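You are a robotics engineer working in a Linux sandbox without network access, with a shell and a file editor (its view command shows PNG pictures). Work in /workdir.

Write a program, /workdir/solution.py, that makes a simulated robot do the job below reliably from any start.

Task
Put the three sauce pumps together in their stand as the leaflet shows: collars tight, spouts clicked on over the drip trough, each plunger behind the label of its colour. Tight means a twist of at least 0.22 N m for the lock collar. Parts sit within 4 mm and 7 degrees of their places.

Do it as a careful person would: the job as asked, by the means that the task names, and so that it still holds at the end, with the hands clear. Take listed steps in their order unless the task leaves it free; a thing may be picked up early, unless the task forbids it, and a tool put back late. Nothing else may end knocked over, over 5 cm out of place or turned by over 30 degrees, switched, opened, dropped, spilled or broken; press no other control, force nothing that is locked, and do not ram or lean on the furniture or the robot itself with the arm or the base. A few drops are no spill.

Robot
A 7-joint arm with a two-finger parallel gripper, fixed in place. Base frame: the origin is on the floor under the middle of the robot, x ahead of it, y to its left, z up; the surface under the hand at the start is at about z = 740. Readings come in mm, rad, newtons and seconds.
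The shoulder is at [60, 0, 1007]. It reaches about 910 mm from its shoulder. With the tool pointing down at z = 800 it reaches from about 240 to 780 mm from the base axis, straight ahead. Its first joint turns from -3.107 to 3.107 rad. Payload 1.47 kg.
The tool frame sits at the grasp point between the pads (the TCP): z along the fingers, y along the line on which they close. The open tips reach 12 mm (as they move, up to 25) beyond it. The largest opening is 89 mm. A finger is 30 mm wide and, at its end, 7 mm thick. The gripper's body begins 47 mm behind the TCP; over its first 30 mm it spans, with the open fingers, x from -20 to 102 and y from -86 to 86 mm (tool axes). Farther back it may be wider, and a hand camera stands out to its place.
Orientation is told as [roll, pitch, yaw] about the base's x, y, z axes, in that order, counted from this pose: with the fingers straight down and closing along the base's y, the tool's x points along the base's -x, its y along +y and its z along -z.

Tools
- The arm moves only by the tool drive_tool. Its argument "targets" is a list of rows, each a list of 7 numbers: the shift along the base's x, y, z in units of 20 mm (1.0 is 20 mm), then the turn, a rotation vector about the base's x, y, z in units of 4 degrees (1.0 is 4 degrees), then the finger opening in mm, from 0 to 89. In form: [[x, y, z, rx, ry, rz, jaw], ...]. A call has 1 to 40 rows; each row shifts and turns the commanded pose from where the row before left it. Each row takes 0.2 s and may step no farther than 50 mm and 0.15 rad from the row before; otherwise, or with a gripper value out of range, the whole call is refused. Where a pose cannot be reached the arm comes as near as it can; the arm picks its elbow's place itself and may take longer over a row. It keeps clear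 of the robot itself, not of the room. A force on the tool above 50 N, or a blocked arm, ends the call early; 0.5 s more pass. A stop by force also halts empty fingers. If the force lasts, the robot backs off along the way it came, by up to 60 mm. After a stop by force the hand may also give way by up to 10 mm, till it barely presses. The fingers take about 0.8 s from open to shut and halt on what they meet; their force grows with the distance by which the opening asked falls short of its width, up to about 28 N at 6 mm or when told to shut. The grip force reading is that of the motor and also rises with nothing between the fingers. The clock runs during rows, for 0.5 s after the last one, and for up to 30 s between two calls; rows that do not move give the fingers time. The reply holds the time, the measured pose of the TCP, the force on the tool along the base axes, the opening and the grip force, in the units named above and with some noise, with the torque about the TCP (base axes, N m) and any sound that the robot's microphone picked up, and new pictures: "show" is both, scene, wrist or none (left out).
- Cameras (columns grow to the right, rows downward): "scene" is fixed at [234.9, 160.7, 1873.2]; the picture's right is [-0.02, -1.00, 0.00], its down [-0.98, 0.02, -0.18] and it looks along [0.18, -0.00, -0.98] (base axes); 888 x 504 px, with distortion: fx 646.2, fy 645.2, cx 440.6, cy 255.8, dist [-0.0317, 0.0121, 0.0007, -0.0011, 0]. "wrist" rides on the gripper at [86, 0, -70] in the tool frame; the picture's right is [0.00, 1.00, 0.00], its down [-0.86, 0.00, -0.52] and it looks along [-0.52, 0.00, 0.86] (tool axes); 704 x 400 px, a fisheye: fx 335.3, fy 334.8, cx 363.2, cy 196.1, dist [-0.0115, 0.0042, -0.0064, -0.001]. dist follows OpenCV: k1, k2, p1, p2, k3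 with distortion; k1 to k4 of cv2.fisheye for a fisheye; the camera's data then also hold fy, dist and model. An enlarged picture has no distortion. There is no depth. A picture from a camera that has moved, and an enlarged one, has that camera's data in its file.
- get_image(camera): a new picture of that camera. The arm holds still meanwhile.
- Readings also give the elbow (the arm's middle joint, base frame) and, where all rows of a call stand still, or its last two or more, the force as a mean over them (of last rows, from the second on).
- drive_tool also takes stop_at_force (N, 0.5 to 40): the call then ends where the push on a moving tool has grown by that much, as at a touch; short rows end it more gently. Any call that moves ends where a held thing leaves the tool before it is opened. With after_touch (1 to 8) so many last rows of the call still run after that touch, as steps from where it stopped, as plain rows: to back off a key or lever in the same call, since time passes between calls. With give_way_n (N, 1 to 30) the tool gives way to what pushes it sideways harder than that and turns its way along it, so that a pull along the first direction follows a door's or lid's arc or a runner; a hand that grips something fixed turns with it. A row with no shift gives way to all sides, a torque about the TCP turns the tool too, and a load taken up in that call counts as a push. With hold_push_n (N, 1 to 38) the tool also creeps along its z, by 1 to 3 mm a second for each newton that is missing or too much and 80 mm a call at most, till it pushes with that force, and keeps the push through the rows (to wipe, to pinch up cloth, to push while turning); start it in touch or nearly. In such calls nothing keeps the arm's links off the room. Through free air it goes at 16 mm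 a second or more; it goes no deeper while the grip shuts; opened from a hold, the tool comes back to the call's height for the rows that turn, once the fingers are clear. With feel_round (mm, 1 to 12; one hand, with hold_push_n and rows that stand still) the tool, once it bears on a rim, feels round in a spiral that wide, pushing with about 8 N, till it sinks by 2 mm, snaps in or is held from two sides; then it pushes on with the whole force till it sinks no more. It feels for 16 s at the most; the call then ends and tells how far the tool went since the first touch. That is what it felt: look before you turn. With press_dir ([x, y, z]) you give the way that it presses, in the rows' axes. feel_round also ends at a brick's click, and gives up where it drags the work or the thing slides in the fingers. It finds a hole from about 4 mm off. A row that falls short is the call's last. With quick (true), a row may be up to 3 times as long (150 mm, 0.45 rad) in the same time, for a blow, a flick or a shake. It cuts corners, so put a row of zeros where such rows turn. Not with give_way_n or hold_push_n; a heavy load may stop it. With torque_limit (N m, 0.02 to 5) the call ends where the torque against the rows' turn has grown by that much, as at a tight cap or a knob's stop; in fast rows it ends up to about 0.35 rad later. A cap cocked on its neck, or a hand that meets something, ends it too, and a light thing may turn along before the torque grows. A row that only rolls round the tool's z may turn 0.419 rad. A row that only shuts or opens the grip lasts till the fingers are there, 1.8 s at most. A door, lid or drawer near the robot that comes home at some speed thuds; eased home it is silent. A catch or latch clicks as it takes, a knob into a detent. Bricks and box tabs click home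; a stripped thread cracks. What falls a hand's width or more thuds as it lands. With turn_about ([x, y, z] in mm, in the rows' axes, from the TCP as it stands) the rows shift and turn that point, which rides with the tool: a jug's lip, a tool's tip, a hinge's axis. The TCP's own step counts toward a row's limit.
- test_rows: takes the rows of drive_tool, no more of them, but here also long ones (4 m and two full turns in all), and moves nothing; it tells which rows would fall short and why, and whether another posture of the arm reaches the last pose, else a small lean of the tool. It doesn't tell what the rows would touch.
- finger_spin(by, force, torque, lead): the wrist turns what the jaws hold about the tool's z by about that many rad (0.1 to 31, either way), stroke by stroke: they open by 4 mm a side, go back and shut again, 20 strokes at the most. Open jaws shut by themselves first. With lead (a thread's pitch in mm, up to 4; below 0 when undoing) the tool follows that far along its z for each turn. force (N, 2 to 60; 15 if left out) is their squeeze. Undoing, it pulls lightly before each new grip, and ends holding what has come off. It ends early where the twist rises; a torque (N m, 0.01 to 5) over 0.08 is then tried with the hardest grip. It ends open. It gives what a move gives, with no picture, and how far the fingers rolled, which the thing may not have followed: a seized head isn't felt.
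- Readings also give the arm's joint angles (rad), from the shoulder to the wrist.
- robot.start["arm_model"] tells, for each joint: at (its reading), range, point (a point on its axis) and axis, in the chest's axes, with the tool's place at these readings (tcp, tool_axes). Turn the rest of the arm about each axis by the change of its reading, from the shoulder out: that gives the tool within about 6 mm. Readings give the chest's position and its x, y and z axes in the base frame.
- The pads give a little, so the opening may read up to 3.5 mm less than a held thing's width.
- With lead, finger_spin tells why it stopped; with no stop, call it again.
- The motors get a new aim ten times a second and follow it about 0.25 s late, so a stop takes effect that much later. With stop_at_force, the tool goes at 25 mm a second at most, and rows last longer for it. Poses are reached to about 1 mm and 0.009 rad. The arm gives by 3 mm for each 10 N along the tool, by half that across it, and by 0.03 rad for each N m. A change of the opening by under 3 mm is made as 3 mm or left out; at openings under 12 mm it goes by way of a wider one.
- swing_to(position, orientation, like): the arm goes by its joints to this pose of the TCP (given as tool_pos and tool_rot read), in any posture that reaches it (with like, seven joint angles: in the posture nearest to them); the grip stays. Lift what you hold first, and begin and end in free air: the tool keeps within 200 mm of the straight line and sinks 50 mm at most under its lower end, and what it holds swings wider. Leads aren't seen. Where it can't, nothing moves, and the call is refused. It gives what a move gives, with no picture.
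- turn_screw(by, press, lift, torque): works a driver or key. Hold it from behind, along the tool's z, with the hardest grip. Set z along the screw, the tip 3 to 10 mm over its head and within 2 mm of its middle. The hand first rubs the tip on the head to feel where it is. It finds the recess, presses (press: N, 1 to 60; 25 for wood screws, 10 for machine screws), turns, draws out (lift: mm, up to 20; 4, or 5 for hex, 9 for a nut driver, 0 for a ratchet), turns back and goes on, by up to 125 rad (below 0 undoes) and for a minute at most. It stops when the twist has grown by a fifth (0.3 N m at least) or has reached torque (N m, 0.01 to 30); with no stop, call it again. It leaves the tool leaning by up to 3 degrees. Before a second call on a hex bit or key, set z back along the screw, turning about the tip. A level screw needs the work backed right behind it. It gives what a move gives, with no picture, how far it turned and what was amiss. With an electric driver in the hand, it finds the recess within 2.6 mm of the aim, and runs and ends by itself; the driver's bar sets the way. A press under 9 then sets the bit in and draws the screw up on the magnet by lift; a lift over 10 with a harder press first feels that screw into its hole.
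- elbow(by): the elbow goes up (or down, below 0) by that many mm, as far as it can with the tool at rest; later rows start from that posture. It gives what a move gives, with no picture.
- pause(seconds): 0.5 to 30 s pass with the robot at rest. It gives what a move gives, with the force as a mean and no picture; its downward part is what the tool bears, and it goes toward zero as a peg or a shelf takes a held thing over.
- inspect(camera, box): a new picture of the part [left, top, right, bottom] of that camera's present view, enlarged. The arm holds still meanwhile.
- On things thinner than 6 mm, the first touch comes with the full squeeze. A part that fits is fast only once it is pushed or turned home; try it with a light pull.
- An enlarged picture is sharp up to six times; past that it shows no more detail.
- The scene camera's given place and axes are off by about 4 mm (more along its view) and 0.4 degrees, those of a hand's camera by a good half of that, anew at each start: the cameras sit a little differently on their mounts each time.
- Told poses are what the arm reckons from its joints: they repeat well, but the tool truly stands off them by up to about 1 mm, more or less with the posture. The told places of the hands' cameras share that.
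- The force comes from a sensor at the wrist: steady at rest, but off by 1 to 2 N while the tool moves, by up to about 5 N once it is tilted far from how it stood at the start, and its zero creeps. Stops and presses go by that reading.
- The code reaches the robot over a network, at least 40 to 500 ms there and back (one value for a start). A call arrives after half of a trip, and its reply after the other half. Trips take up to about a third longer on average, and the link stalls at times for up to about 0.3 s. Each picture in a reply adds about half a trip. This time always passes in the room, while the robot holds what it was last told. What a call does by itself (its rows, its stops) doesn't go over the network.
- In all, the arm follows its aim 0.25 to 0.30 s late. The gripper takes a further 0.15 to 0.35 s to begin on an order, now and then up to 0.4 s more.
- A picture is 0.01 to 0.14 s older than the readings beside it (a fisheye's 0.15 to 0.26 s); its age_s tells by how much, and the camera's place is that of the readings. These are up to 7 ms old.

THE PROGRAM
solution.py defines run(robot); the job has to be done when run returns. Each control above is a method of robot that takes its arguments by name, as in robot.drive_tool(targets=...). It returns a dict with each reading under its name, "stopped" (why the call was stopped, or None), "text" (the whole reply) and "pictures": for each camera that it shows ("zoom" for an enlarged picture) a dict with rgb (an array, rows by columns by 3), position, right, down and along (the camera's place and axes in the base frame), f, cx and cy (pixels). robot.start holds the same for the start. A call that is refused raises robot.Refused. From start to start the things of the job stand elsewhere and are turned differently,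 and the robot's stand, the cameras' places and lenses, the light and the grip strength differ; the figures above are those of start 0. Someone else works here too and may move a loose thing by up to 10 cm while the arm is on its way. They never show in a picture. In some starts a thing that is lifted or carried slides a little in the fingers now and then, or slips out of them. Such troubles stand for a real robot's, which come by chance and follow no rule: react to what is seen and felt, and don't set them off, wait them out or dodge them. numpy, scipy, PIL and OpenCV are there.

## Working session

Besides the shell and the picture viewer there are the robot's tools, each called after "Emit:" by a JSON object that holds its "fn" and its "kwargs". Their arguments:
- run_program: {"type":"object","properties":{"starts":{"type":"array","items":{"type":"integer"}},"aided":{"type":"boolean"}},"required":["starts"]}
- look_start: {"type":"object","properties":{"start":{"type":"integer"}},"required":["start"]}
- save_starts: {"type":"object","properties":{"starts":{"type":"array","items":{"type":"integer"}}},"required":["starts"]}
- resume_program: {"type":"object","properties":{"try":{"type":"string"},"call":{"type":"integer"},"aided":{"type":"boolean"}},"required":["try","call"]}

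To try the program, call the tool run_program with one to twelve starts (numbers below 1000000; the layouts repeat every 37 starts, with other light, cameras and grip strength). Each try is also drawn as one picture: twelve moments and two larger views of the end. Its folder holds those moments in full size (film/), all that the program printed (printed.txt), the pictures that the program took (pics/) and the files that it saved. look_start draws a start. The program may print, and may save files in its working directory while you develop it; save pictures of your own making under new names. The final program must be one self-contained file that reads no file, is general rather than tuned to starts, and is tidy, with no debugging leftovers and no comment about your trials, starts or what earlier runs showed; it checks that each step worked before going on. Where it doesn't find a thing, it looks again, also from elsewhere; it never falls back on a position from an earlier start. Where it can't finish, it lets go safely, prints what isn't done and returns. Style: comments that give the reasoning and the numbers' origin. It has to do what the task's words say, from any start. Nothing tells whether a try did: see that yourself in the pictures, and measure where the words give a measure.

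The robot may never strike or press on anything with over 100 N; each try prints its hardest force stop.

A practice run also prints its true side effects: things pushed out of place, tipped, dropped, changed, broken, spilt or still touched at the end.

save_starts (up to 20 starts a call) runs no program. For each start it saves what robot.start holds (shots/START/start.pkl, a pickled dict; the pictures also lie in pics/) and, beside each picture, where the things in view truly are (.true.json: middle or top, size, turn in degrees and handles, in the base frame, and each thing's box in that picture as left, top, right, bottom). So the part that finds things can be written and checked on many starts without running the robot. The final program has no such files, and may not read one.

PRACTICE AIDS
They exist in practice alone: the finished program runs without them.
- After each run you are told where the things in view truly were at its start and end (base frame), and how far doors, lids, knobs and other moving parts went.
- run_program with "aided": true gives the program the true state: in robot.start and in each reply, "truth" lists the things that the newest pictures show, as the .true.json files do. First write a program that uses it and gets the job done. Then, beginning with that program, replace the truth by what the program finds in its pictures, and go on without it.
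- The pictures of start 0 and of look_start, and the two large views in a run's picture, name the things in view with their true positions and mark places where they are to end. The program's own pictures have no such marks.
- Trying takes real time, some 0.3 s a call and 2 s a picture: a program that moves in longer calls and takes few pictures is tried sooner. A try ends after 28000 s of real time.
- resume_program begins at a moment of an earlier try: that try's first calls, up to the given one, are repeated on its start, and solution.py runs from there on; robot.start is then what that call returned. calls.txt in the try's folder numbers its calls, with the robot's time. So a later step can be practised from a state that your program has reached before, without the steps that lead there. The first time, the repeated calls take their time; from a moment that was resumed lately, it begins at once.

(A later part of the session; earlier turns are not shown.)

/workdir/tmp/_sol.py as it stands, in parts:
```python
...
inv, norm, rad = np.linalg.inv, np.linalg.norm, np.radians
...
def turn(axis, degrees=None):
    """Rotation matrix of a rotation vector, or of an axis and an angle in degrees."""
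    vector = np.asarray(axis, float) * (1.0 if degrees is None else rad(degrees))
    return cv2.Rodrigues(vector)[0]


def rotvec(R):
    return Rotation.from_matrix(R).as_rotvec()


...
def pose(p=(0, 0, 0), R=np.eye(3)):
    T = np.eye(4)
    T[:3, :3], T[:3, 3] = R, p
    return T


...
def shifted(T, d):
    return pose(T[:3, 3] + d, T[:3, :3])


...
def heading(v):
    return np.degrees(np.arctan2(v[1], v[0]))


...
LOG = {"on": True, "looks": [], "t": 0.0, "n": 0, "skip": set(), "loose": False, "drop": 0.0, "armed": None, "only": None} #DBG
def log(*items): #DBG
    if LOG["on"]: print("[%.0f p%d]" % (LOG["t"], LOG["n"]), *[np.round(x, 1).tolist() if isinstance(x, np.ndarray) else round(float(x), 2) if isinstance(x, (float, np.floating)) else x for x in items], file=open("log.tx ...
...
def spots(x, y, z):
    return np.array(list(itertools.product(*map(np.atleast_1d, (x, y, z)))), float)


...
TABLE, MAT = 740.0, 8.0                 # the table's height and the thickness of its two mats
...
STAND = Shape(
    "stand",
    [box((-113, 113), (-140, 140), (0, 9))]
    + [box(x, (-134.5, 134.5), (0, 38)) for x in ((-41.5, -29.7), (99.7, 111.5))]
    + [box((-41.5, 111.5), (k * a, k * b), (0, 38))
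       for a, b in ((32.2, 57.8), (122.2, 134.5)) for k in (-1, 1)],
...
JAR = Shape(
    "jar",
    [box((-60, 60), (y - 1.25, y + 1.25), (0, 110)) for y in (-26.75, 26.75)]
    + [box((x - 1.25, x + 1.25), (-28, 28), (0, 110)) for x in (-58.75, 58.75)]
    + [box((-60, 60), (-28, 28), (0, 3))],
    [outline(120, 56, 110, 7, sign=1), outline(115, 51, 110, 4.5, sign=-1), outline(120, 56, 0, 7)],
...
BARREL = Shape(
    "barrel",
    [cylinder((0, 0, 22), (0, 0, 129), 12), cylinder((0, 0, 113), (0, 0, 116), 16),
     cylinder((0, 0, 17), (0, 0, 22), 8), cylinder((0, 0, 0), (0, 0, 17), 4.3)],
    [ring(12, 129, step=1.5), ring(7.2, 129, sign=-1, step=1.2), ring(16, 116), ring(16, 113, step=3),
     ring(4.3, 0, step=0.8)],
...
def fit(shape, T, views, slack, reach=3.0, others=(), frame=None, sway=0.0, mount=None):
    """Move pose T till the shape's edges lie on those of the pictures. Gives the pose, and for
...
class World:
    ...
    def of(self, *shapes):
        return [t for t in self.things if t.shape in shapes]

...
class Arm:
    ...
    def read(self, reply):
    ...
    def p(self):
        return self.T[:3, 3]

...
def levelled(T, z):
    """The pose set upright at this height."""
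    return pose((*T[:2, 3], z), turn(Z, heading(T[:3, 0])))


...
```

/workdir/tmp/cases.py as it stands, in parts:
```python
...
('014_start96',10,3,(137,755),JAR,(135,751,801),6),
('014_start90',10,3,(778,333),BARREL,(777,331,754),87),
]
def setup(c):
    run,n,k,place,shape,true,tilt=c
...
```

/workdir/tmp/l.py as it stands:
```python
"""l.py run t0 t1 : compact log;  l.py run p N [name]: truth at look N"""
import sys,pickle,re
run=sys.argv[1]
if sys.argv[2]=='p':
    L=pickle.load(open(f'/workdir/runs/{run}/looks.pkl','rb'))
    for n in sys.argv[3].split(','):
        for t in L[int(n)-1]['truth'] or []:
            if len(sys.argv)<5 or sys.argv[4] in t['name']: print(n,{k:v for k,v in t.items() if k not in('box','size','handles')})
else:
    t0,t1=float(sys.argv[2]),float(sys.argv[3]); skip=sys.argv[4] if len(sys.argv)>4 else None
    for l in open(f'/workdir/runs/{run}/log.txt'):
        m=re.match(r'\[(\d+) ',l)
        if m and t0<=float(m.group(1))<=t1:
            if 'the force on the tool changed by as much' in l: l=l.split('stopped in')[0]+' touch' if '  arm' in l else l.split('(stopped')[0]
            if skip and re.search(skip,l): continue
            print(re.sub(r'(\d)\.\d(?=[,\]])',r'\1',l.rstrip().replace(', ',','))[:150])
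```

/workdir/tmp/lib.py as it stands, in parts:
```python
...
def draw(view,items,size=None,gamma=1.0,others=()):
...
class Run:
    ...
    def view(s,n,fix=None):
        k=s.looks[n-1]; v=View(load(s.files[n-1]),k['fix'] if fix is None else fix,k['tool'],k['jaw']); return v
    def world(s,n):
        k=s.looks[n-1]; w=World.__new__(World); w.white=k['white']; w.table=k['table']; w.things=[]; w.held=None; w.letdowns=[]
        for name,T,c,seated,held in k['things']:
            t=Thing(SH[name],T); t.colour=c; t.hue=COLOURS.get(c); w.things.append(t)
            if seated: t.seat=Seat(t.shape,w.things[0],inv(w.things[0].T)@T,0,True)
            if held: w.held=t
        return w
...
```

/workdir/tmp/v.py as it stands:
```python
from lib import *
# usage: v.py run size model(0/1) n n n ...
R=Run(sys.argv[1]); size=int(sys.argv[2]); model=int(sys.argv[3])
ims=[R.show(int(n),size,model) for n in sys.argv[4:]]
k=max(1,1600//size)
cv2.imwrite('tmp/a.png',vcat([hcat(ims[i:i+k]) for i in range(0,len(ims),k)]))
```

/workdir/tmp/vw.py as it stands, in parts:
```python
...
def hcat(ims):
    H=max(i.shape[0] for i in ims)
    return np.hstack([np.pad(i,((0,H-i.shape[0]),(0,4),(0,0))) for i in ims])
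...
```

```bash
cd /workdir; python3 - <<'E'
import re
s=open('tmp/cases.py').read()
s=s.replace("""('014_start90',10,3,(778,333),BARREL,(777,331,754),87),
""","""('014_start90',10,3,(778,333),BARREL,(777,331,754),87),
('016_start142',21,3,(474,-20),JAR,(482,1,833),0),
""")
open('tmp/cases.py','w').write(s)
E
cd tmp; timeout 500 python3 cases.py 11; cd ..; python3 tmp/l.py 016_start123 150 620 'refined|sits|  arm|base|lowered'
```

```text
11 016_start142 jar 75s FOUND ([482.0, 1.0, 832.0], 180) true (482, 1, 833) 0
       [482.   1. 832.] 180 score 1.18 n 611 worth 18.6 vet 0.83 False True
       [481.  -0. 838.] 89 score 0.75 n 683 worth 10.0 vet 0.20 False True
       [480.  67. 812.] 175 score 0.80 n 533 worth 9.8 vet -1.28 False True
       [433. -21. 814.] 89 score 0.70 n 788 worth 9.5 vet -0.51 True True
[158 p17] load drip trough 0.98 0.98 [-1,-1,-0] [0,0,-0]
[171 p18] plan jar [503,347,802] final [469,22,748] 0.0 cost 1.07 w 56 70.0 lean 0 0 twist -37 -8
[193 p20] gripped [0,-0,-0] 56.0 [0,0,-0]
[199 p21] load jar 1.14 1.14 [-0,-0,-0] [-0,-0,-0]
[213 p22] plan jar [501,435,802] final [476,112,748] 0.0 cost 1.12 w 56 70.0 lean 0 0 twist -44 -20
[233 p24] gripped [0,-0,-0] 56.0 [-0,-0,0]
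[233 p24] will drop at row 13
[242 p24] TROUBLE the jar slipped out of the fingers
[258 p27] found jar [486,138,831] 179.89 1.17
[258 p27] examined [476,112,862] missing [] 181.12
[258 p27] plan jar [486,138,831] REST [472,410,808] 89.97 cost 8.04 w 56 70.0 lean 30 60 twist -22 -89
[305 p29] gripped [0,-0,0] 56.0 [0,-0,-0]
[310 p29] TROUBLE the jar slipped out of the fingers
[322 p32] found jar [512,169,831] 179.71 1.16
[322 p32] examined [511,190,877] missing [] 263.67
[322 p32] plan jar [512,169,831] REST [472,410,808] 89.97 cost 8.04 w 56 70.0 lean 30 60 twist -30 -89
[369 p34] gripped [0,0,-0] 56.0 [0,-1,-0]
[377 p35] load jar 1.24 1.24 [-0,-1,2] [-0,-1,0]
[391 p36] plan jar [563,521,802] final [476,112,748] 0.0 cost 2.24 w 56 70.0 lean 15 15 twist -53 -20
[410 p38] gripped [0,-0,-0] 56.0 [0,-0,0]
[418 p39] load jar 1.11 1.11 [-0,-0,-1] [0,0,-0]
[432 p40] plan jar [512,372,807] final [484,202,748] 0.0 cost 7.8 w 56 70.0 lean 45 45 twist 102 -31
[439 p41] TROUBLE the jar is not as it was seen before
[449 p44] gone? jar [510,373,807] 1.01
[449 p44] found jar [510,373,805] 89.6 1.04
[449 p44] examined [509,375,807] missing [] 273.74
[449 p44] plan jar [510,373,805] final [484,202,748] 0.0 cost 7.73 w 56 70.0 lean 45 45 twist -89 -31
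[473 p46] gripped [0,-0,-0] 56.3 [-0,-0,2]
[482 p47] load jar 1.08 1.12 [-9,0,-2] [-1,-4,0]
[490 p47] firmer [-0,-0,30] [-0,-2,-1]
[494 p48] load jar 1.17 1.17 [-0,-0,-0] [0,-0,-0]
[502 p48] firmer [-0,0,31] [0,-1,-1]
[517 p48] felt [-3,-4,24] [-0,-0,-0]
[522 p49] load jar 0.18 0.18 [-0,-0,-0] [-0,0,-0]
[530 p49] firmer [1,-0,25] [-0,-4,-3]
[547 p49] felt [-2,-2,19] [-2,-2,6]
[550 p49] TROUBLE the jar does not go home
[555 p50] load jar 0.13 0.13 [0,-0,-0] [0,0,-0]
[560 p50] TROUBLE a move ended early
[564 p51] load jar 0.13 0.31 [-4,0,-5] [0,1,-0]
[568 p51] TROUBLE a move ended early
[578 p52] load jar 0.15 0.15 [7,0,-2] [0,1,0]
[583 p52] TROUBLE a move ended early
[601 p53] load jar 0.16 0.23 [-0,0,-2] [0,2,-0]
[606 p53] TROUBLE a move ended early
[619 p54] load jar 0.17 0.18 [7,0,-1] [0,0,0]
```

```bash
cd /workdir; python3 tmp/l.py 016_start123 p 44,47,48,49,50 jar | cut -c1-170;  python3 tmp/v.py 016_start123 400 1 44 45 46 47 48 49 50 53
```

```text
44 {'name': 'sauce jar', 'centre': [475.0, 112.0, 803.0], 'yaw': -95.0, 'tilt': 0, 'foot_top_z': [748.0, 858.0]}
44 {'name': 'sauce jar', 'centre': [509.0, 373.0, 808.0], 'yaw': -134.0, 'tilt': 90, 'foot_top_z': [748.0, 868.0]}
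44 {'name': 'sauce jar', 'centre': [466.0, 23.0, 803.0], 'yaw': -95.0, 'tilt': 0, 'foot_top_z': [748.0, 858.0]}
47 {'name': 'sauce jar', 'centre': [475.0, 112.0, 803.0], 'yaw': -95.0, 'tilt': 0, 'foot_top_z': [748.0, 858.0]}
47 {'name': 'sauce jar', 'centre': [484.0, 202.0, 862.0], 'yaw': -95.0, 'tilt': 2, 'foot_top_z': [805.0, 918.0]}
47 {'name': 'sauce jar', 'centre': [466.0, 23.0, 803.0], 'yaw': -95.0, 'tilt': 0, 'foot_top_z': [748.0, 858.0]}
48 {'name': 'sauce jar', 'centre': [475.0, 112.0, 803.0], 'yaw': -95.0, 'tilt': 0, 'foot_top_z': [748.0, 858.0]}
48 {'name': 'sauce jar', 'centre': [494.0, 203.0, 852.0], 'yaw': -96.0, 'tilt': 6, 'foot_top_z': [792.0, 913.0]}
48 {'name': 'sauce jar', 'centre': [466.0, 23.0, 803.0], 'yaw': -95.0, 'tilt': 0, 'foot_top_z': [748.0, 858.0]}
49 {'name': 'sauce jar', 'centre': [475.0, 112.0, 803.0], 'yaw': -95.0, 'tilt': 0, 'foot_top_z': [748.0, 858.0]}
49 {'name': 'sauce jar', 'centre': [497.0, 202.0, 855.0], 'yaw': -96.0, 'tilt': 11, 'foot_top_z': [788.0, 921.0]}
49 {'name': 'sauce jar', 'centre': [466.0, 23.0, 803.0], 'yaw': -95.0, 'tilt': 0, 'foot_top_z': [748.0, 858.0]}
50 {'name': 'sauce jar', 'centre': [475.0, 112.0, 803.0], 'yaw': -95.0, 'tilt': 0, 'foot_top_z': [748.0, 858.0]}
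50 {'name': 'sauce jar', 'centre': [502.0, 362.0, 860.0], 'yaw': -134.0, 'tilt': 15, 'foot_top_z': [792.0, 929.0]}
50 {'name': 'sauce jar', 'centre': [466.0, 23.0, 803.0], 'yaw': -95.0, 'tilt': 0, 'foot_top_z': [748.0, 858.0]}
```

View /workdir/tmp/a.png

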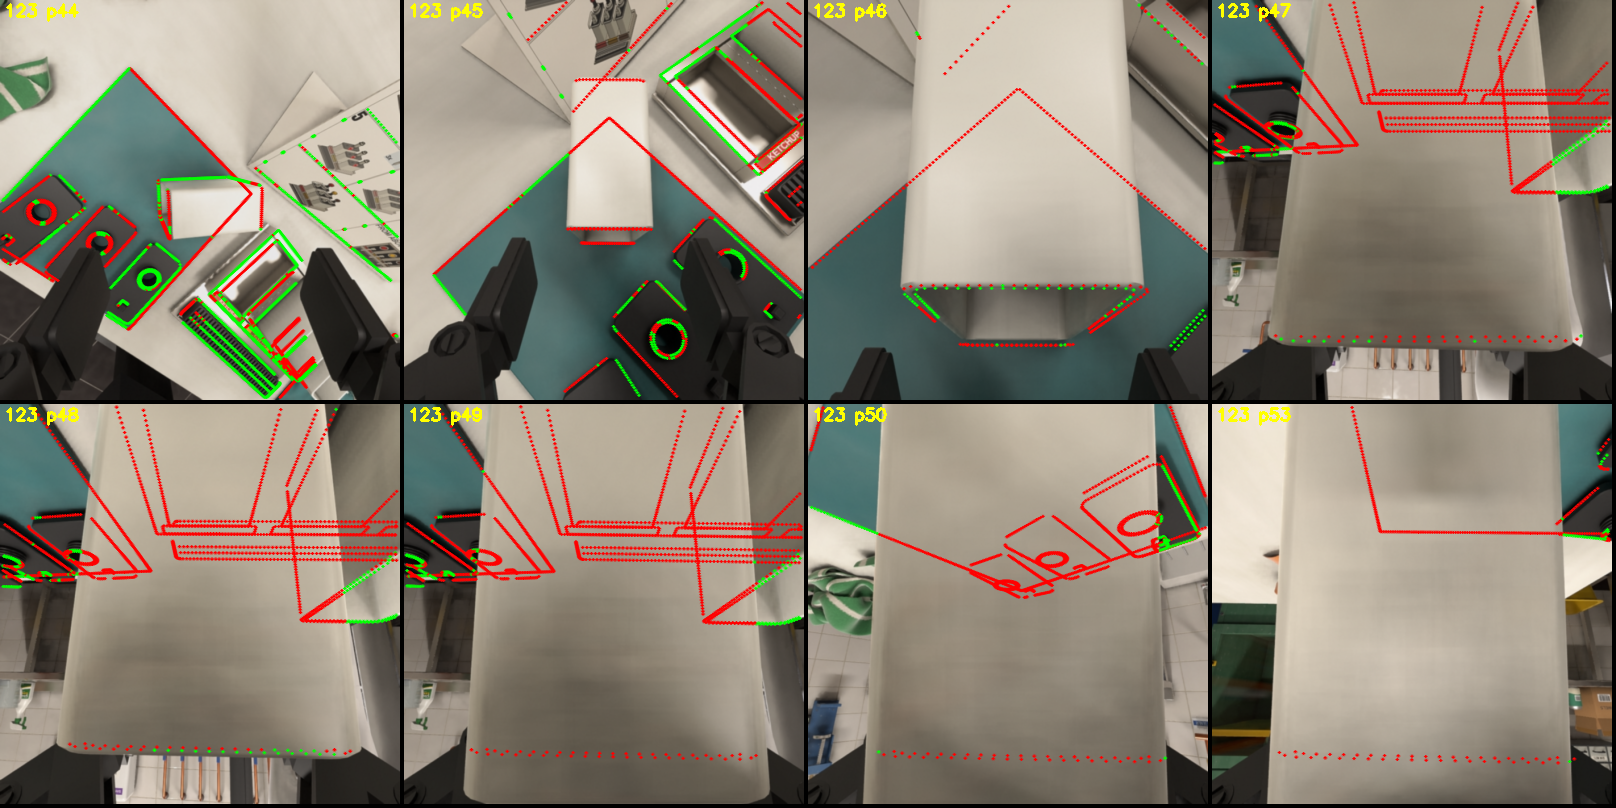

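```bash
cd /workdir; F='refined|sits|  arm|base|lowered|gripped|will drop'; python3 tmp/l.py 016_start144 150 420 "$F" | head -40; echo; python3 tmp/l.py 016_start115 120 520 "$F" | head -60
```

```text
[157 p16] gone? yellow plunger [597,250,794] 0.45
[157 p16] gone? collar [504,64,756] 0.41
[157 p16] gone? spout [491,231,777] 0.92
[157 p16] gone? spout [534,187,775] 0.15
[157 p16] found drip trough [551,184,818] 151.52 1.0
[157 p16] found yellow plunger [598,252,795] 3.97 1.25
[157 p16] found collar [503,55,752] 1.4 1.0
[157 p16] found spout [491,231,777] 3.74 0.95
[157 p16] examined [525,238,912] missing ['spout'] 392.33
[157 p16] lead spout [425,250,768] 0.58 5.44
[198 p19] found spout [534,188,774] 2.39 0.86
[198 p19] examined [425,250,768] missing [] 399.09
[198 p19] plan drip trough [552,183,817] REST [635,115,769] 179.6 cost 2.9 w 40 54.0 lean 13 15 twist 52 33
[232 p22] load drip trough 1.08 1.08 [-0,0,1] [-0,-0,0]
[240 p22] TROUBLE a move ended early
[250 p23] load drip trough 0.64 0.87 [2,0,1] [0,9,-0]
[252 p24] load drip trough 0.94 0.94 [0,-0,0] [0,-0,-0]
[260 p24] TROUBLE a move ended early
[271 p25] load drip trough 0.86 0.86 [0,-0,1] [-0,-0,0]
[279 p25] TROUBLE a move ended early
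[295 p26] load drip trough 0.61 0.91 [1,0,4] [0,10,-0]
[298 p27] load drip trough 1.01 1.01 [-0,0,-0] [-0,0,-0]
[332 p31] gone? drip trough [637,114,757] 1.05
[332 p31] found drip trough [638,114,756] 0.37 0.94
[332 p31] examined [641,120,794] missing [] 433.25
[367 p34] gone? drip trough [637,113,757] 0.92
[367 p34] found drip trough [636,112,755] 0.75 0.93
[367 p34] examined [632,108,794] missing [] 460.61
[405 p37] gone? drip trough [636,112,757] 0.91
[405 p37] found drip trough [638,114,757] 0.11 0.94
[405 p37] examined [641,120,798] missing [] 486.75
[405 p37] plan drip trough [638,114,757] final [311,329,748] 0.13 cost 5.54 w 40 54.0 lean 0 0 twist 30 79

[146 p18] load drip trough 0.87 0.87 [0,0,0] [-0,-0,0]
[156 p18] firmer [0,-0,7] [0,-0,1]
[161 p19] load drip trough 0.61 0.71 [-0,-0,-5] [-0,-0,-0]
[161 p19] TROUBLE the drip trough cannot be put there as it is held
[161 p19] STUCK,skipping there is no place to put the drip trough down
[180 p19] plan drip trough [384,457,823] REST [703,111,750] 0.06 cost 1.47 w 40 54.0 lean 1 0 twist -8 35
[190 p21] TROUBLE the drip trough is not as it was seen before
[206 p24] gone? drip trough [376,452,751] 0.6
[206 p24] gone? collar [580,77,755] 0.26
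[206 p24] found drip trough [373,446,758] 178.75 1.03
[206 p24] found collar [404,605,766] 89.61 0.79
[206 p24] examined [382,459,751] missing [] 98.89
[206 p24] plan drip trough [373,446,758] REST [703,111,770] 179.94 cost 4.35 w 40 54.0 lean 1 0 twist -10 40
[239 p25] TROUBLE the drip trough needs another plan
[239 p25] plan jar [372,606,804] REST [643,52,749] 0.06 cost 1.57 w 56 70.0 lean 15 15 twist -36 40
[270 p28] load jar 1.07 1.07 [1,-4,-0] [-0,0,-0]
[285 p29] plan collar [404,605,766] REST [344,621,748] 0.3 cost 8.55 w 45.6 59.6 lean 60 30 twist 59 -95
[300 p30] TROUBLE the collar is not as it was seen before
[312 p33] gone? collar [495,157,755] 0.41
[312 p33] gone? collar [404,605,766] 0.17
[312 p33] found collar [234,654,771] 95.78 0.89
[312 p33] found collar [471,543,761] 91.15 0.79
[312 p33] examined [404,605,766] missing [] 138.09
[312 p33] plan collar [471,543,761] REST [333,602,764] 44.71 cost 4.41 w 16 30.0 lean 2 45 twist -97 -19
[367 p35] TROUBLE the fingers did not close on the collar
[381 p38] gone? brown plunger [709,204,794] 0.39
[381 p38] gone? collar [534,121,755] 0.19
[381 p38] gone? collar [234,654,771] 0.2
[381 p38] gone? collar [471,545,763] 0.8
[381 p38] examined [473,546,762] missing ['plunger','collar'] 180.13
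[381 p38] lead collar [537,500,791] 0.66 6.61
[422 p41] gone? lid [92,618,761] 0.43
[422 p41] found collar [537,499,786] 81.9 0.71
[422 p41] examined [537,500,791] missing ['lid','plunger','collar'] 369.72
[422 p41] lead collar [421,495,788] 0.71 6.41
[462 p44] gone? red plunger [621,295,794] 0.6
[462 p44] gone? spout [598,193,778] 0.43
[462 p44] found collar [471,545,759] 88.19 0.79
[462 p44] examined [421,495,788] missing ['lid','plunger','collar','spout'] 730.77
[462 p44] lead collar [594,445,783] 0.69 6.39
[503 p47] gone? spout [646,146,777] 0.43
[503 p47] found lid [413,309,771] 177.77 0.76
[503 p47] found red plunger [620,293,800] 1.38 1.1
[503 p47] examined [594,445,783] missing ['plunger','collar','spout'] 1093.8
```

```bash
cd /workdir; python3 tmp/l.py 016_start115 60 162 | tail -22; python3 tmp/l.py 016_start115 p 13,15,16,18,19,20 trough | cut -c1-170;  python3 tmp/l.py 016_start115 p 18 stand | cut -c1-170; python3 tmp/v.py 016_start115 400 1 16 17 18 19
```

```text
[83 p15] found barrel [777,269,807] 0.73 0.89
[83 p15] found barrel [660,330,814] 0.57 0.93
[83 p15] found collar [580,75,756] 0.21 1.03
[83 p15] found collar [495,157,755] 0.13 0.8
[83 p15] found collar [534,121,755] 0.03 0.8
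[83 p15] found spout [646,140,777] 3.96 0.79
[83 p15] found spout [558,229,777] 1.01 0.81
[83 p15] found spout [601,186,777] 0.3 0.74
[83 p15] plan drip trough [713,105,759] final [388,460,748] 0.41 cost 3.28 w 40 54.0 lean 1 0 twist 36 -8
[119 p16] refined drip trough 0.79 [714,107,761] [0,2,2] 1.5
[125 p17] refined drip trough 0.77 [719,114,762] [5,6,0] 0.91
[137 p17] gripped [0,0,0] 40.0 [0,0,0]
[146 p18] load drip trough 0.87 0.87 [0,0,0] [-0,-0,0]
[146 p18] base stand 1.07 [-2,-3,-0] 0.31
[156 p18]   arm [385,457,785] 40.0 [0,-0,1]  touch
[156 p18] firmer [0,-0,7] [0,-0,1]
[157 p18]   arm [385,457,785] 40.0 [0,0,1]  touch
[157 p18] lowered [0,0,7] [0,0,1]
[161 p19] load drip trough 0.61 0.71 [-0,-0,-5] [-0,-0,-0]
[161 p19] base stand 1.07 [0,0,-0] 0.24
[161 p19] TROUBLE the drip trough cannot be put there as it is held
[161 p19] STUCK,skipping there is no place to put the drip trough down
13 {'name': 'drip trough', 'centre': [716.0, 105.0, 758.0], 'yaw': 45.0, 'tilt': 0, 'foot_top_z': [748.0, 768.0]}
15 {'name': 'drip trough', 'centre': [716.0, 105.0, 758.0], 'yaw': 45.0, 'tilt': 0, 'foot_top_z': [748.0, 768.0]}
16 {'name': 'drip trough', 'centre': [716.0, 105.0, 758.0], 'yaw': 45.0, 'tilt': 0, 'foot_top_z': [748.0, 768.0]}
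18 {'name': 'drip trough', 'centre': [383.0, 454.0, 812.0], 'yaw': 46.0, 'tilt': 1, 'foot_top_z': [801.0, 822.0]}
19 {'name': 'drip trough', 'centre': [380.0, 451.0, 812.0], 'yaw': 46.0, 'tilt': 1, 'foot_top_z': [799.0, 825.0]}
20 {'name': 'drip trough', 'centre': [380.0, 450.0, 761.0], 'yaw': 46.0, 'tilt': 1, 'foot_top_z': [748.0, 774.0]}
18 {'name': 'sauce stand', 'centre': [452.0, 402.0, 759.0], 'yaw': -134.0, 'tilt': 0, 'foot_top_z': [740.0, 778.0]}
```

View /workdir/tmp/a.png

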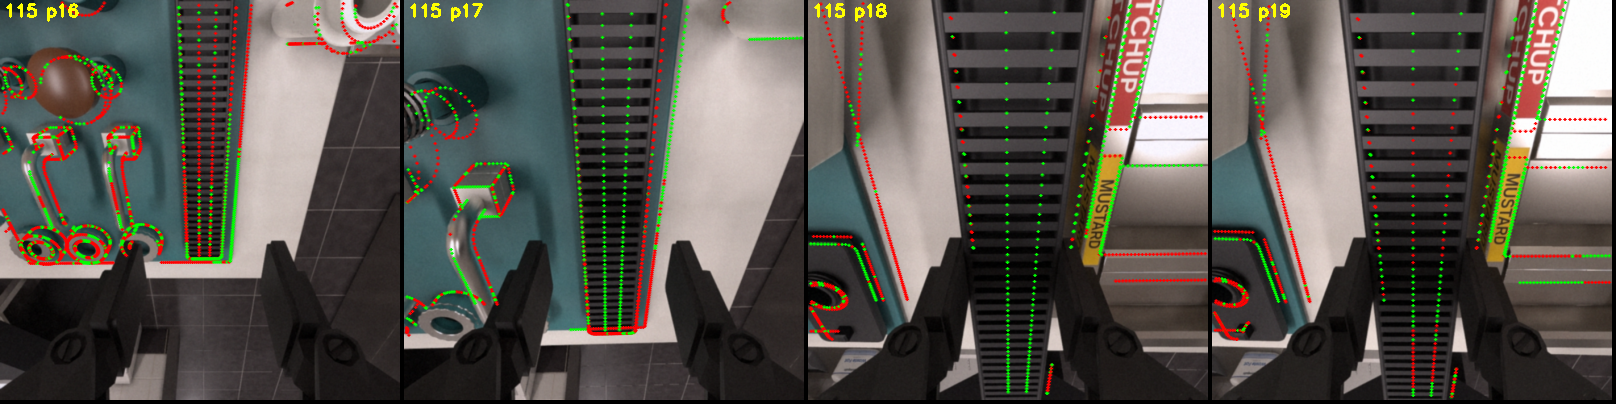

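```bash
cd /workdir; for s in 111 115 122 123 127 130 133 136 138 142 144 145; do echo "$s $(grep -m2 '\] stand ' runs/016_start$s/log.txt | tr '\n' ' ') $(python3 tmp/l.py 016_start$s p 7 stand | cut -c26-70)"; done; python3 tmp/l.py 016_start115 0 83 | head -30
```

```text
111 [45 p9] stand [492.3, 137.8, 740.2] 4.05 0.63 fix [-0.3, -1.3, 0.4]   'centre': [495.0, 140.0, 759.0], 'yaw': -86.
115 [40 p7] stand [513.2, 464.7, 740.1] -43.53 0.37 fix [-3.6, -0.2, -1.4] [83 p15] stand [449.5, 401.8, 740.3] -43.6 0.5 fix [-4.5, -2.7, 1.1]   'centre': [452.0, 402.0, 759.0], 'yaw': -134
122 [36 p6] stand [299.8, 390.6, 740.6] 51.16 0.71 fix [1.6, 0.8, 2.9]   'centre': [300.0, 389.0, 759.0], 'yaw': -39.
123 [48 p9] stand [441.6, 115.8, 740.2] -4.98 0.79 fix [-1.6, -2.3, 1.1]   'centre': [439.0, 115.0, 759.0], 'yaw': -95.
127 [54 p9] stand [370.8, 396.5, 740.5] 49.13 0.76 fix [-2.1, 2.0, -2.0]   'centre': [370.0, 395.0, 759.0], 'yaw': -41.
130 [51 p9] stand [344.8, 356.7, 740.1] 43.45 0.78 fix [-0.9, -0.9, 1.4]   'centre': [341.0, 356.0, 759.0], 'yaw': -46.
133 [33 p7] stand [333.0, 361.0, 740.5] 37.38 0.76 fix [0.0, -4.6, 1.2]   'centre': [333.0, 359.0, 759.0], 'yaw': -53.
136 [47 p8] stand [484.8, 136.5, 740.2] -88.19 0.71 fix [1.0, -1.0, -2.0]   'centre': [486.0, 137.0, 759.0], 'yaw': -178
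138 [37 p7] stand [437.4, 389.5, 740.6] -131.22 0.79 fix [-0.3, 1.1, -1.9]   'centre': [437.0, 390.0, 759.0], 'yaw': 139.
142 [45 p9] stand [447.0, 73.0, 739.8] -4.83 0.72 fix [-0.8, -1.1, 2.7]   'centre': [445.0, 74.0, 759.0], 'yaw': -95.0
144 [32 p7] stand [371.0, 390.5, 740.6] 45.97 0.78 fix [0.1, -0.0, -0.1]   'centre': [369.0, 389.0, 759.0], 'yaw': -44.
145 [36 p7] stand [348.6, 363.5, 740.1] 43.12 0.73 fix [-1.6, 1.2, 2.0]   'centre': [350.0, 361.0, 759.0], 'yaw': -47.
[16 p4] found stand [513,463,759] 0.44 0.85
[40 p7] stand [513,464,740] -43.53 0.37 fix [-3,-0,-1]
[61 p12] found stand [448,399,761] 0.37 1.07
[61 p12] found leaflet [629,598,875] 0.19 0.9
[83 p15] stand [449,401,740] -43.6 0.5 fix [-4,-2,1]
[83 p15] labels ['red','yellow','brown'] [0.30000001192092896,8.199999809265137,3.200000047683716]
[83 p15] found tray [644,171,771] 0.06 0.97
[83 p15] found mat [210,607,744] 0.3 0.55
[83 p15] found leaflet [629,599,875] 0.53 0.9
[83 p15] found basket [1017,73,784] 0.12 1.11
[83 p15] found jar [374,604,803] 0.4 1.15
[83 p15] found jar [192,743,803] 0.69 1.13
[83 p15] found jar [261,663,803] 0.38 1.07
[83 p15] found lid [156,556,763] 0.3 0.83
[83 p15] found lid [218,494,762] 0.28 0.76
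[83 p15] found lid [94,618,762] 0.37 0.72
[83 p15] found drip trough [712,104,760] 2.04 0.93
[83 p15] found red plunger [620,291,800] 1.09 1.1
[83 p15] found yellow plunger [666,248,795] 0.15 1.01
[83 p15] found brown plunger [708,205,794] 0.31 0.93
[83 p15] found barrel [827,134,804] 0.88 0.89
[83 p15] found barrel [777,269,807] 0.73 0.89
[83 p15] found barrel [660,330,814] 0.57 0.93
[83 p15] found collar [580,75,756] 0.21 1.03
[83 p15] found collar [495,157,755] 0.13 0.8
[83 p15] found collar [534,121,755] 0.03 0.8
[83 p15] found spout [646,140,777] 3.96 0.79
[83 p15] found spout [558,229,777] 1.01 0.81
[83 p15] found spout [601,186,777] 0.3 0.74
[83 p15] plan drip trough [713,105,759] final [388,460,748] 0.41 cost 3.28 w 40 54.0 lean 1 0 twist 36 -8
```

```bash
cd /workdir; python3 tmp/l.py 016_start115 p 2,3,4,10 stand | cut -c1-100; cat > tmp/c2.py <<'E'
from lib import *
S.LOG['on']=False
for run,far,near in [('016_start115',range(8,13),(13,14,15)),('016_start111',range(1,7),(7,8,9)),('016_start130',range(1,7),(7,8,9)),('016_start142',range(1,7),(7,8,9))]:
    R=Run(run); T0=R.world(near[0]).of(STAND)[0].T
    tr=[t for t in R.looks[near[0]-1]['truth'] if 'stand' in t['name']][0]
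    print(run,tr['centre'],T0[:3,3])
    for reach,rep in ((3,1),(3,2),(5,1),(5,2),(7,2)):
        V=[R.view(n,pose()) for n in (*near,*far)]; T=levelled(T0,TABLE)
        for k in range(rep):
            T,sup=fit(STAND,T,V,[4,4,.5,.2,.2,2],reach if k==0 else 3,mount=[2.5,2.5,4,.3,.3,.3])
        F=inv(V[0].told)@V[0].camera
        print('  ',reach,rep,T[:3,3],'%.2f'%sup.mean(),F[:3,3],np.degrees(rotvec(F[:3,:3])))
E
cd tmp; python3 c2.py; cd ..; python3 tmp/v.py 016_start115 530 0 13 14 15
```

```text
2 {'name': 'sauce stand', 'centre': [452.0, 402.0, 759.0], 'yaw': -134.0, 'tilt': 0, 'foot_top_z': [
3 {'name': 'sauce stand', 'centre': [452.0, 402.0, 759.0], 'yaw': -134.0, 'tilt': 0, 'foot_top_z': [
4 {'name': 'sauce stand', 'centre': [452.0, 402.0, 759.0], 'yaw': -134.0, 'tilt': 0, 'foot_top_z': [
10 {'name': 'sauce stand', 'centre': [452.0, 402.0, 759.0], 'yaw': -134.0, 'tilt': 0, 'foot_top_z': 
016_start115 [452.0, 402.0, 759.0] [448.14 399.71 742.03]
   3 1 [449.52 401.84 740.32] 0.50 [-4.49 -2.71  1.09] [-0.01  0.42  0.2 ]
   3 2 [450.27 401.24 740.25] 0.51 [-5.92 -4.75  1.26] [-0.2   0.58  0.27]
   5 1 [449.55 401.84 740.42] 0.50 [-4.5  -2.92  0.96] [-0.02  0.42  0.19]
   5 2 [450.28 401.21 740.29] 0.51 [-5.92 -4.76  1.23] [-0.2   0.58  0.27]
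   7 2 [450.28 401.16 740.85] 0.50 [-5.75 -4.31  0.65] [-0.16  0.56  0.25]
016_start111 [495.0, 140.0, 759.0] [492.27 136.73 738.79]
   3 1 [492.28 137.82 740.19] 0.63 [-0.34 -1.28  0.38] [-0.12 -0.16  0.16]
   3 2 [494.16 140.2  740.58] 0.73 [-1.39 -4.   -2.1 ] [-0.19 -0.23  0.  ]
   5 1 [494.34 140.25 740.26] 0.73 [-1.65 -4.14 -1.88] [-0.18 -0.2   0.01]
   5 2 [494.28 140.25 740.55] 0.73 [-1.58 -3.94 -2.05] [-0.17 -0.22  0.01]
   7 2 [494.27 140.24 740.57] 0.73 [-1.57 -3.94 -2.06] [-0.17 -0.22  0.01]
016_start130 [341.0, 356.0, 759.0] [345.75 355.62 740.89]
   3 1 [344.79 356.73 740.13] 0.78 [-0.93 -0.91  1.39] [-0.09 -0.09  0.03]
   3 2 [344.77 356.71 740.17] 0.78 [-0.96 -0.96  1.39] [-0.1  -0.08  0.03]
   5 1 [344.8  356.74 740.12] 0.78 [-0.93 -0.91  1.39] [-0.09 -0.09  0.03]
   5 2 [344.77 356.71 740.17] 0.78 [-0.96 -0.96  1.39] [-0.1  -0.08  0.03]
   7 2 [344.77 356.71 740.16] 0.78 [-0.96 -0.98  1.41] [-0.1  -0.08  0.03]
016_start142 [445.0, 74.0, 759.0] [447.71  71.76 740.42]
   3 1 [446.96  73.01 739.79] 0.72 [-0.76 -1.1   2.73] [-0.21 -0.07 -0.05]
   3 2 [446.96  73.03 739.48] 0.72 [-0.84 -1.43  2.97] [-0.24 -0.06 -0.02]
   5 1 [446.96  73.01 739.79] 0.72 [-0.76 -1.1   2.73] [-0.21 -0.07 -0.05]
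   5 2 [446.95  73.03 739.48] 0.72 [-0.83 -1.44  2.98] [-0.24 -0.06 -0.02]
   7 2 [446.95  73.03 739.48] 0.72 [-0.82 -1.43  2.97] [-0.24 -0.06 -0.02]
```

View /workdir/tmp/a.png

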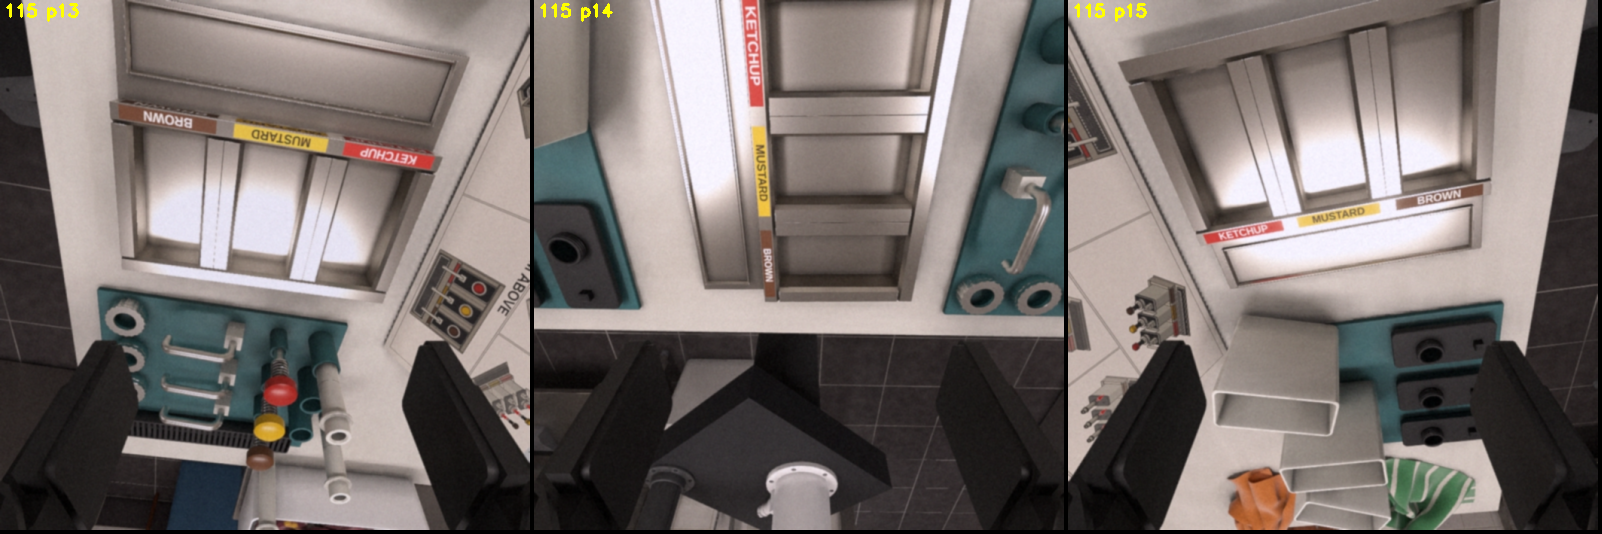

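```bash
cd /workdir; cat > tmp/c2.py <<'E'
from lib import *
import time,re
S.LOG['on']=False
for run in sys.argv[1:]:
    ps=[int(m) for m in re.findall(r'p(\d+)\] stand \[',open(f'/workdir/runs/{run}/log.txt').read())]
    n=ps[-1]; near=(n-2,n-1,n); far=range(ps[-2]+1 if len(ps)>1 else 1,n-2)
    R=Run(run); T0=levelled(R.world(near[0]).of(STAND)[0].T,TABLE)
    tr=[t for t in R.looks[near[0]-1]['truth'] or [] if 'stand' in t['name']]
    print(run,tr and tr[0]['centre'],T0[:3,3]); t=time.time()
    V=[R.view(n,pose()) for n in (*near,*far)]; res=[]
    for d in spots([-3.5,0,3.5],[-3.5,0,3.5],0):
        for v in V: v.camera=v.told@pose(d)
        T=shifted(T0,np.mean([v.told[:3,:3]@d for v in V[3:]],0))
        T,sup=fit(STAND,T,V,[4,4,.5,.2,.2,2],5,mount=[2.5,2.5,4,.3,.3,.3])
        F=inv(V[0].told)@V[0].camera
        res.append((sup.mean(),d,T[:3,3],F[:3,3],np.degrees(rotvec(F[:3,:3]))))
    for r in res if len(sys.argv)<4 else [max(res,key=lambda r:r[0]),res[4]]: print('   %.2f'%r[0],*r[1:])
    print('   ',[round(r[0],2) for r in res],'%.0fs'%(time.time()-t))
E
cd tmp; python3 c2.py 016_start115 016_start111
```

```text
016_start115 [452.0, 402.0, 759.0] [448.14 399.71 740.  ]
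   0.48 [-3.5 -3.5  0. ] [450.34 401.51 740.53] [-3.1  -5.94  2.2 ] [-0.35  0.1   0.46]
   0.46 [-3.5  0.   0. ] [449.48 402.1  740.18] [-3.62 -2.7   1.35] [-0.03  0.16  0.51]
   0.44 [-3.5  3.5  0. ] [445.14 400.43 740.  ] [-2.79 -0.02  1.06] [-0.38 -0.3  -0.32]
   0.51 [ 0.  -3.5  0. ] [451.02 401.59 739.95] [-3.76 -6.37  2.67] [-0.35  0.31  0.25]
   0.50 [0. 0. 0.] [449.55 401.84 740.42] [-4.5  -2.92  0.96] [-0.02  0.42  0.19]
   0.40 [0.  3.5 0. ] [447.69 400.43 740.05] [-0.48  4.46 -2.69] [ 0.29 -0.16 -0.3 ]
   0.49 [ 3.5 -3.5  0. ] [451.79 401.73 740.32] [-2.67 -6.13  1.23] [-0.23  0.33  0.31]
   0.44 [3.5 0.  0. ] [450.21 399.51 739.96] [-0.19 -0.27 -0.32] [0.15 0.21 0.2 ]
   0.51 [3.5 3.5 0. ] [450.32 394.28 740.7 ] [0.16 1.87 3.81] [0.1  0.49 0.67]
    [np.float64(0.48), np.float64(0.46), np.float64(0.44), np.float64(0.51), np.float64(0.5), np.float64(0.4), np.float64(0.49), np.float64(0.44), np.float64(0.51)] 1s
016_start111 [495.0, 140.0, 759.0] [492.27 136.73 740.  ]
   0.73 [-3.5 -3.5  0. ] [494.36 140.26 740.27] [-1.69 -4.14 -1.83] [-0.17 -0.2   0.02]
   0.74 [-3.5  0.   0. ] [494.65 140.25 740.23] [-1.12 -3.48 -1.95] [-0.06 -0.26  0.01]
   0.63 [-3.5  3.5  0. ] [492.23 137.82 740.35] [-0.25 -0.95  0.31] [-0.08 -0.17  0.15]
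   0.73 [ 0.  -3.5  0. ] [494.35 140.25 740.37] [-1.59 -4.03 -1.9 ] [-0.16 -0.21  0.01]
   0.73 [0. 0. 0.] [494.34 140.25 740.26] [-1.65 -4.14 -1.88] [-0.18 -0.2   0.01]
   0.55 [0.  3.5 0. ] [490.65 135.1  739.5 ] [0.64 2.86 3.14] [ 0.1  -0.06  0.36]
   0.70 [ 3.5 -3.5  0. ] [494.79 139.89 739.88] [-1.29 -4.34 -2.43] [-0.16 -0.19  0.03]
   0.62 [3.5 0.  0. ] [492.09 137.62 740.4 ] [-0.12 -0.76  0.38] [-0.08 -0.17  0.18]
   0.55 [3.5 3.5 0. ] [489.98 134.33 739.72] [0.92 4.04 3.51] [ 0.13 -0.04  0.44]
    [np.float64(0.73), np.float64(0.74), np.float64(0.63), np.float64(0.73), np.float64(0.73), np.float64(0.55), np.float64(0.7), np.float64(0.62), np.float64(0.55)] 1s
```

```bash
cd /workdir; cat > tmp/c3.py <<'E'
from lib import *
S.LOG['on']=False
R=Run('016_start115'); T0=pose((452,402,740),turn(Z,-44))
ims=[]
for n in (2,3,4,9,10,11,13,14,15):
    v=R.view(n,pose()); res=[]
    for d in spots([-8,-4,0,4,8],[-8,-4,0,4,8],0):
        T,sup=fit(STAND,shifted(T0,d),[v],[4,4,4,.4,.4,1],3); res.append((sup.mean(),len(sup),T))
    s,k,T=max(res,key=lambda r:r[0])
    print(n,'%.2f'%s,k,T[:3,3],'%.1f'%heading(T[:3,0]),'in camera',v.told[:3,:3].T@(T0[:3,3]-T[:3,3]), 'tr',[t['centre'] for t in R.looks[n-1]['truth'] if 'stand' in t['name']])
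    if n>12: ims.append(draw(v,[(STAND,T)],530))
cv2.imwrite('/workdir/tmp/a.png',hcat(ims))
E
cd tmp; python3 c3.py
```

```text
2 0.84 1010 [448.9  397.27 744.54] -43.6 in camera [-2.79 -4.97  4.49] tr [[452.0, 402.0, 759.0]]
3 0.80 1010 [451.04 396.97 748.11] -43.6 in camera [-2.01 -4.78  8.07] tr [[452.0, 402.0, 759.0]]
4 0.82 423 [454.64 396.91 747.07] -43.6 in camera [-3.12 -4.8   7.07] tr [[452.0, 402.0, 759.0]]
9 0.80 874 [451.87 397.23 749.13] -43.6 in camera [-1.55 -4.6   9.09] tr [[452.0, 402.0, 759.0]]
10 0.81 1010 [450.3  396.68 746.53] -43.5 in camera [-2.8  -4.86  6.5 ] tr [[452.0, 402.0, 759.0]]
11 0.80 822 [447.53 399.43 742.57] -43.7 in camera [-1.43 -4.97  2.55] tr [[452.0, 402.0, 759.0]]
13 0.81 1010 [453.77 403.7  748.72] -43.4 in camera [-2.37 -4.95  7.2 ] tr [[452.0, 402.0, 759.0]]
14 0.81 861 [452.38 400.65 747.68] -43.4 in camera [-1.2  -4.58  6.21] tr [[452.0, 402.0, 759.0]]
15 0.78 957 [450.05 402.75 748.17] -43.3 in camera [-1.19 -5.74  6.06] tr [[452.0, 402.0, 759.0]]
```

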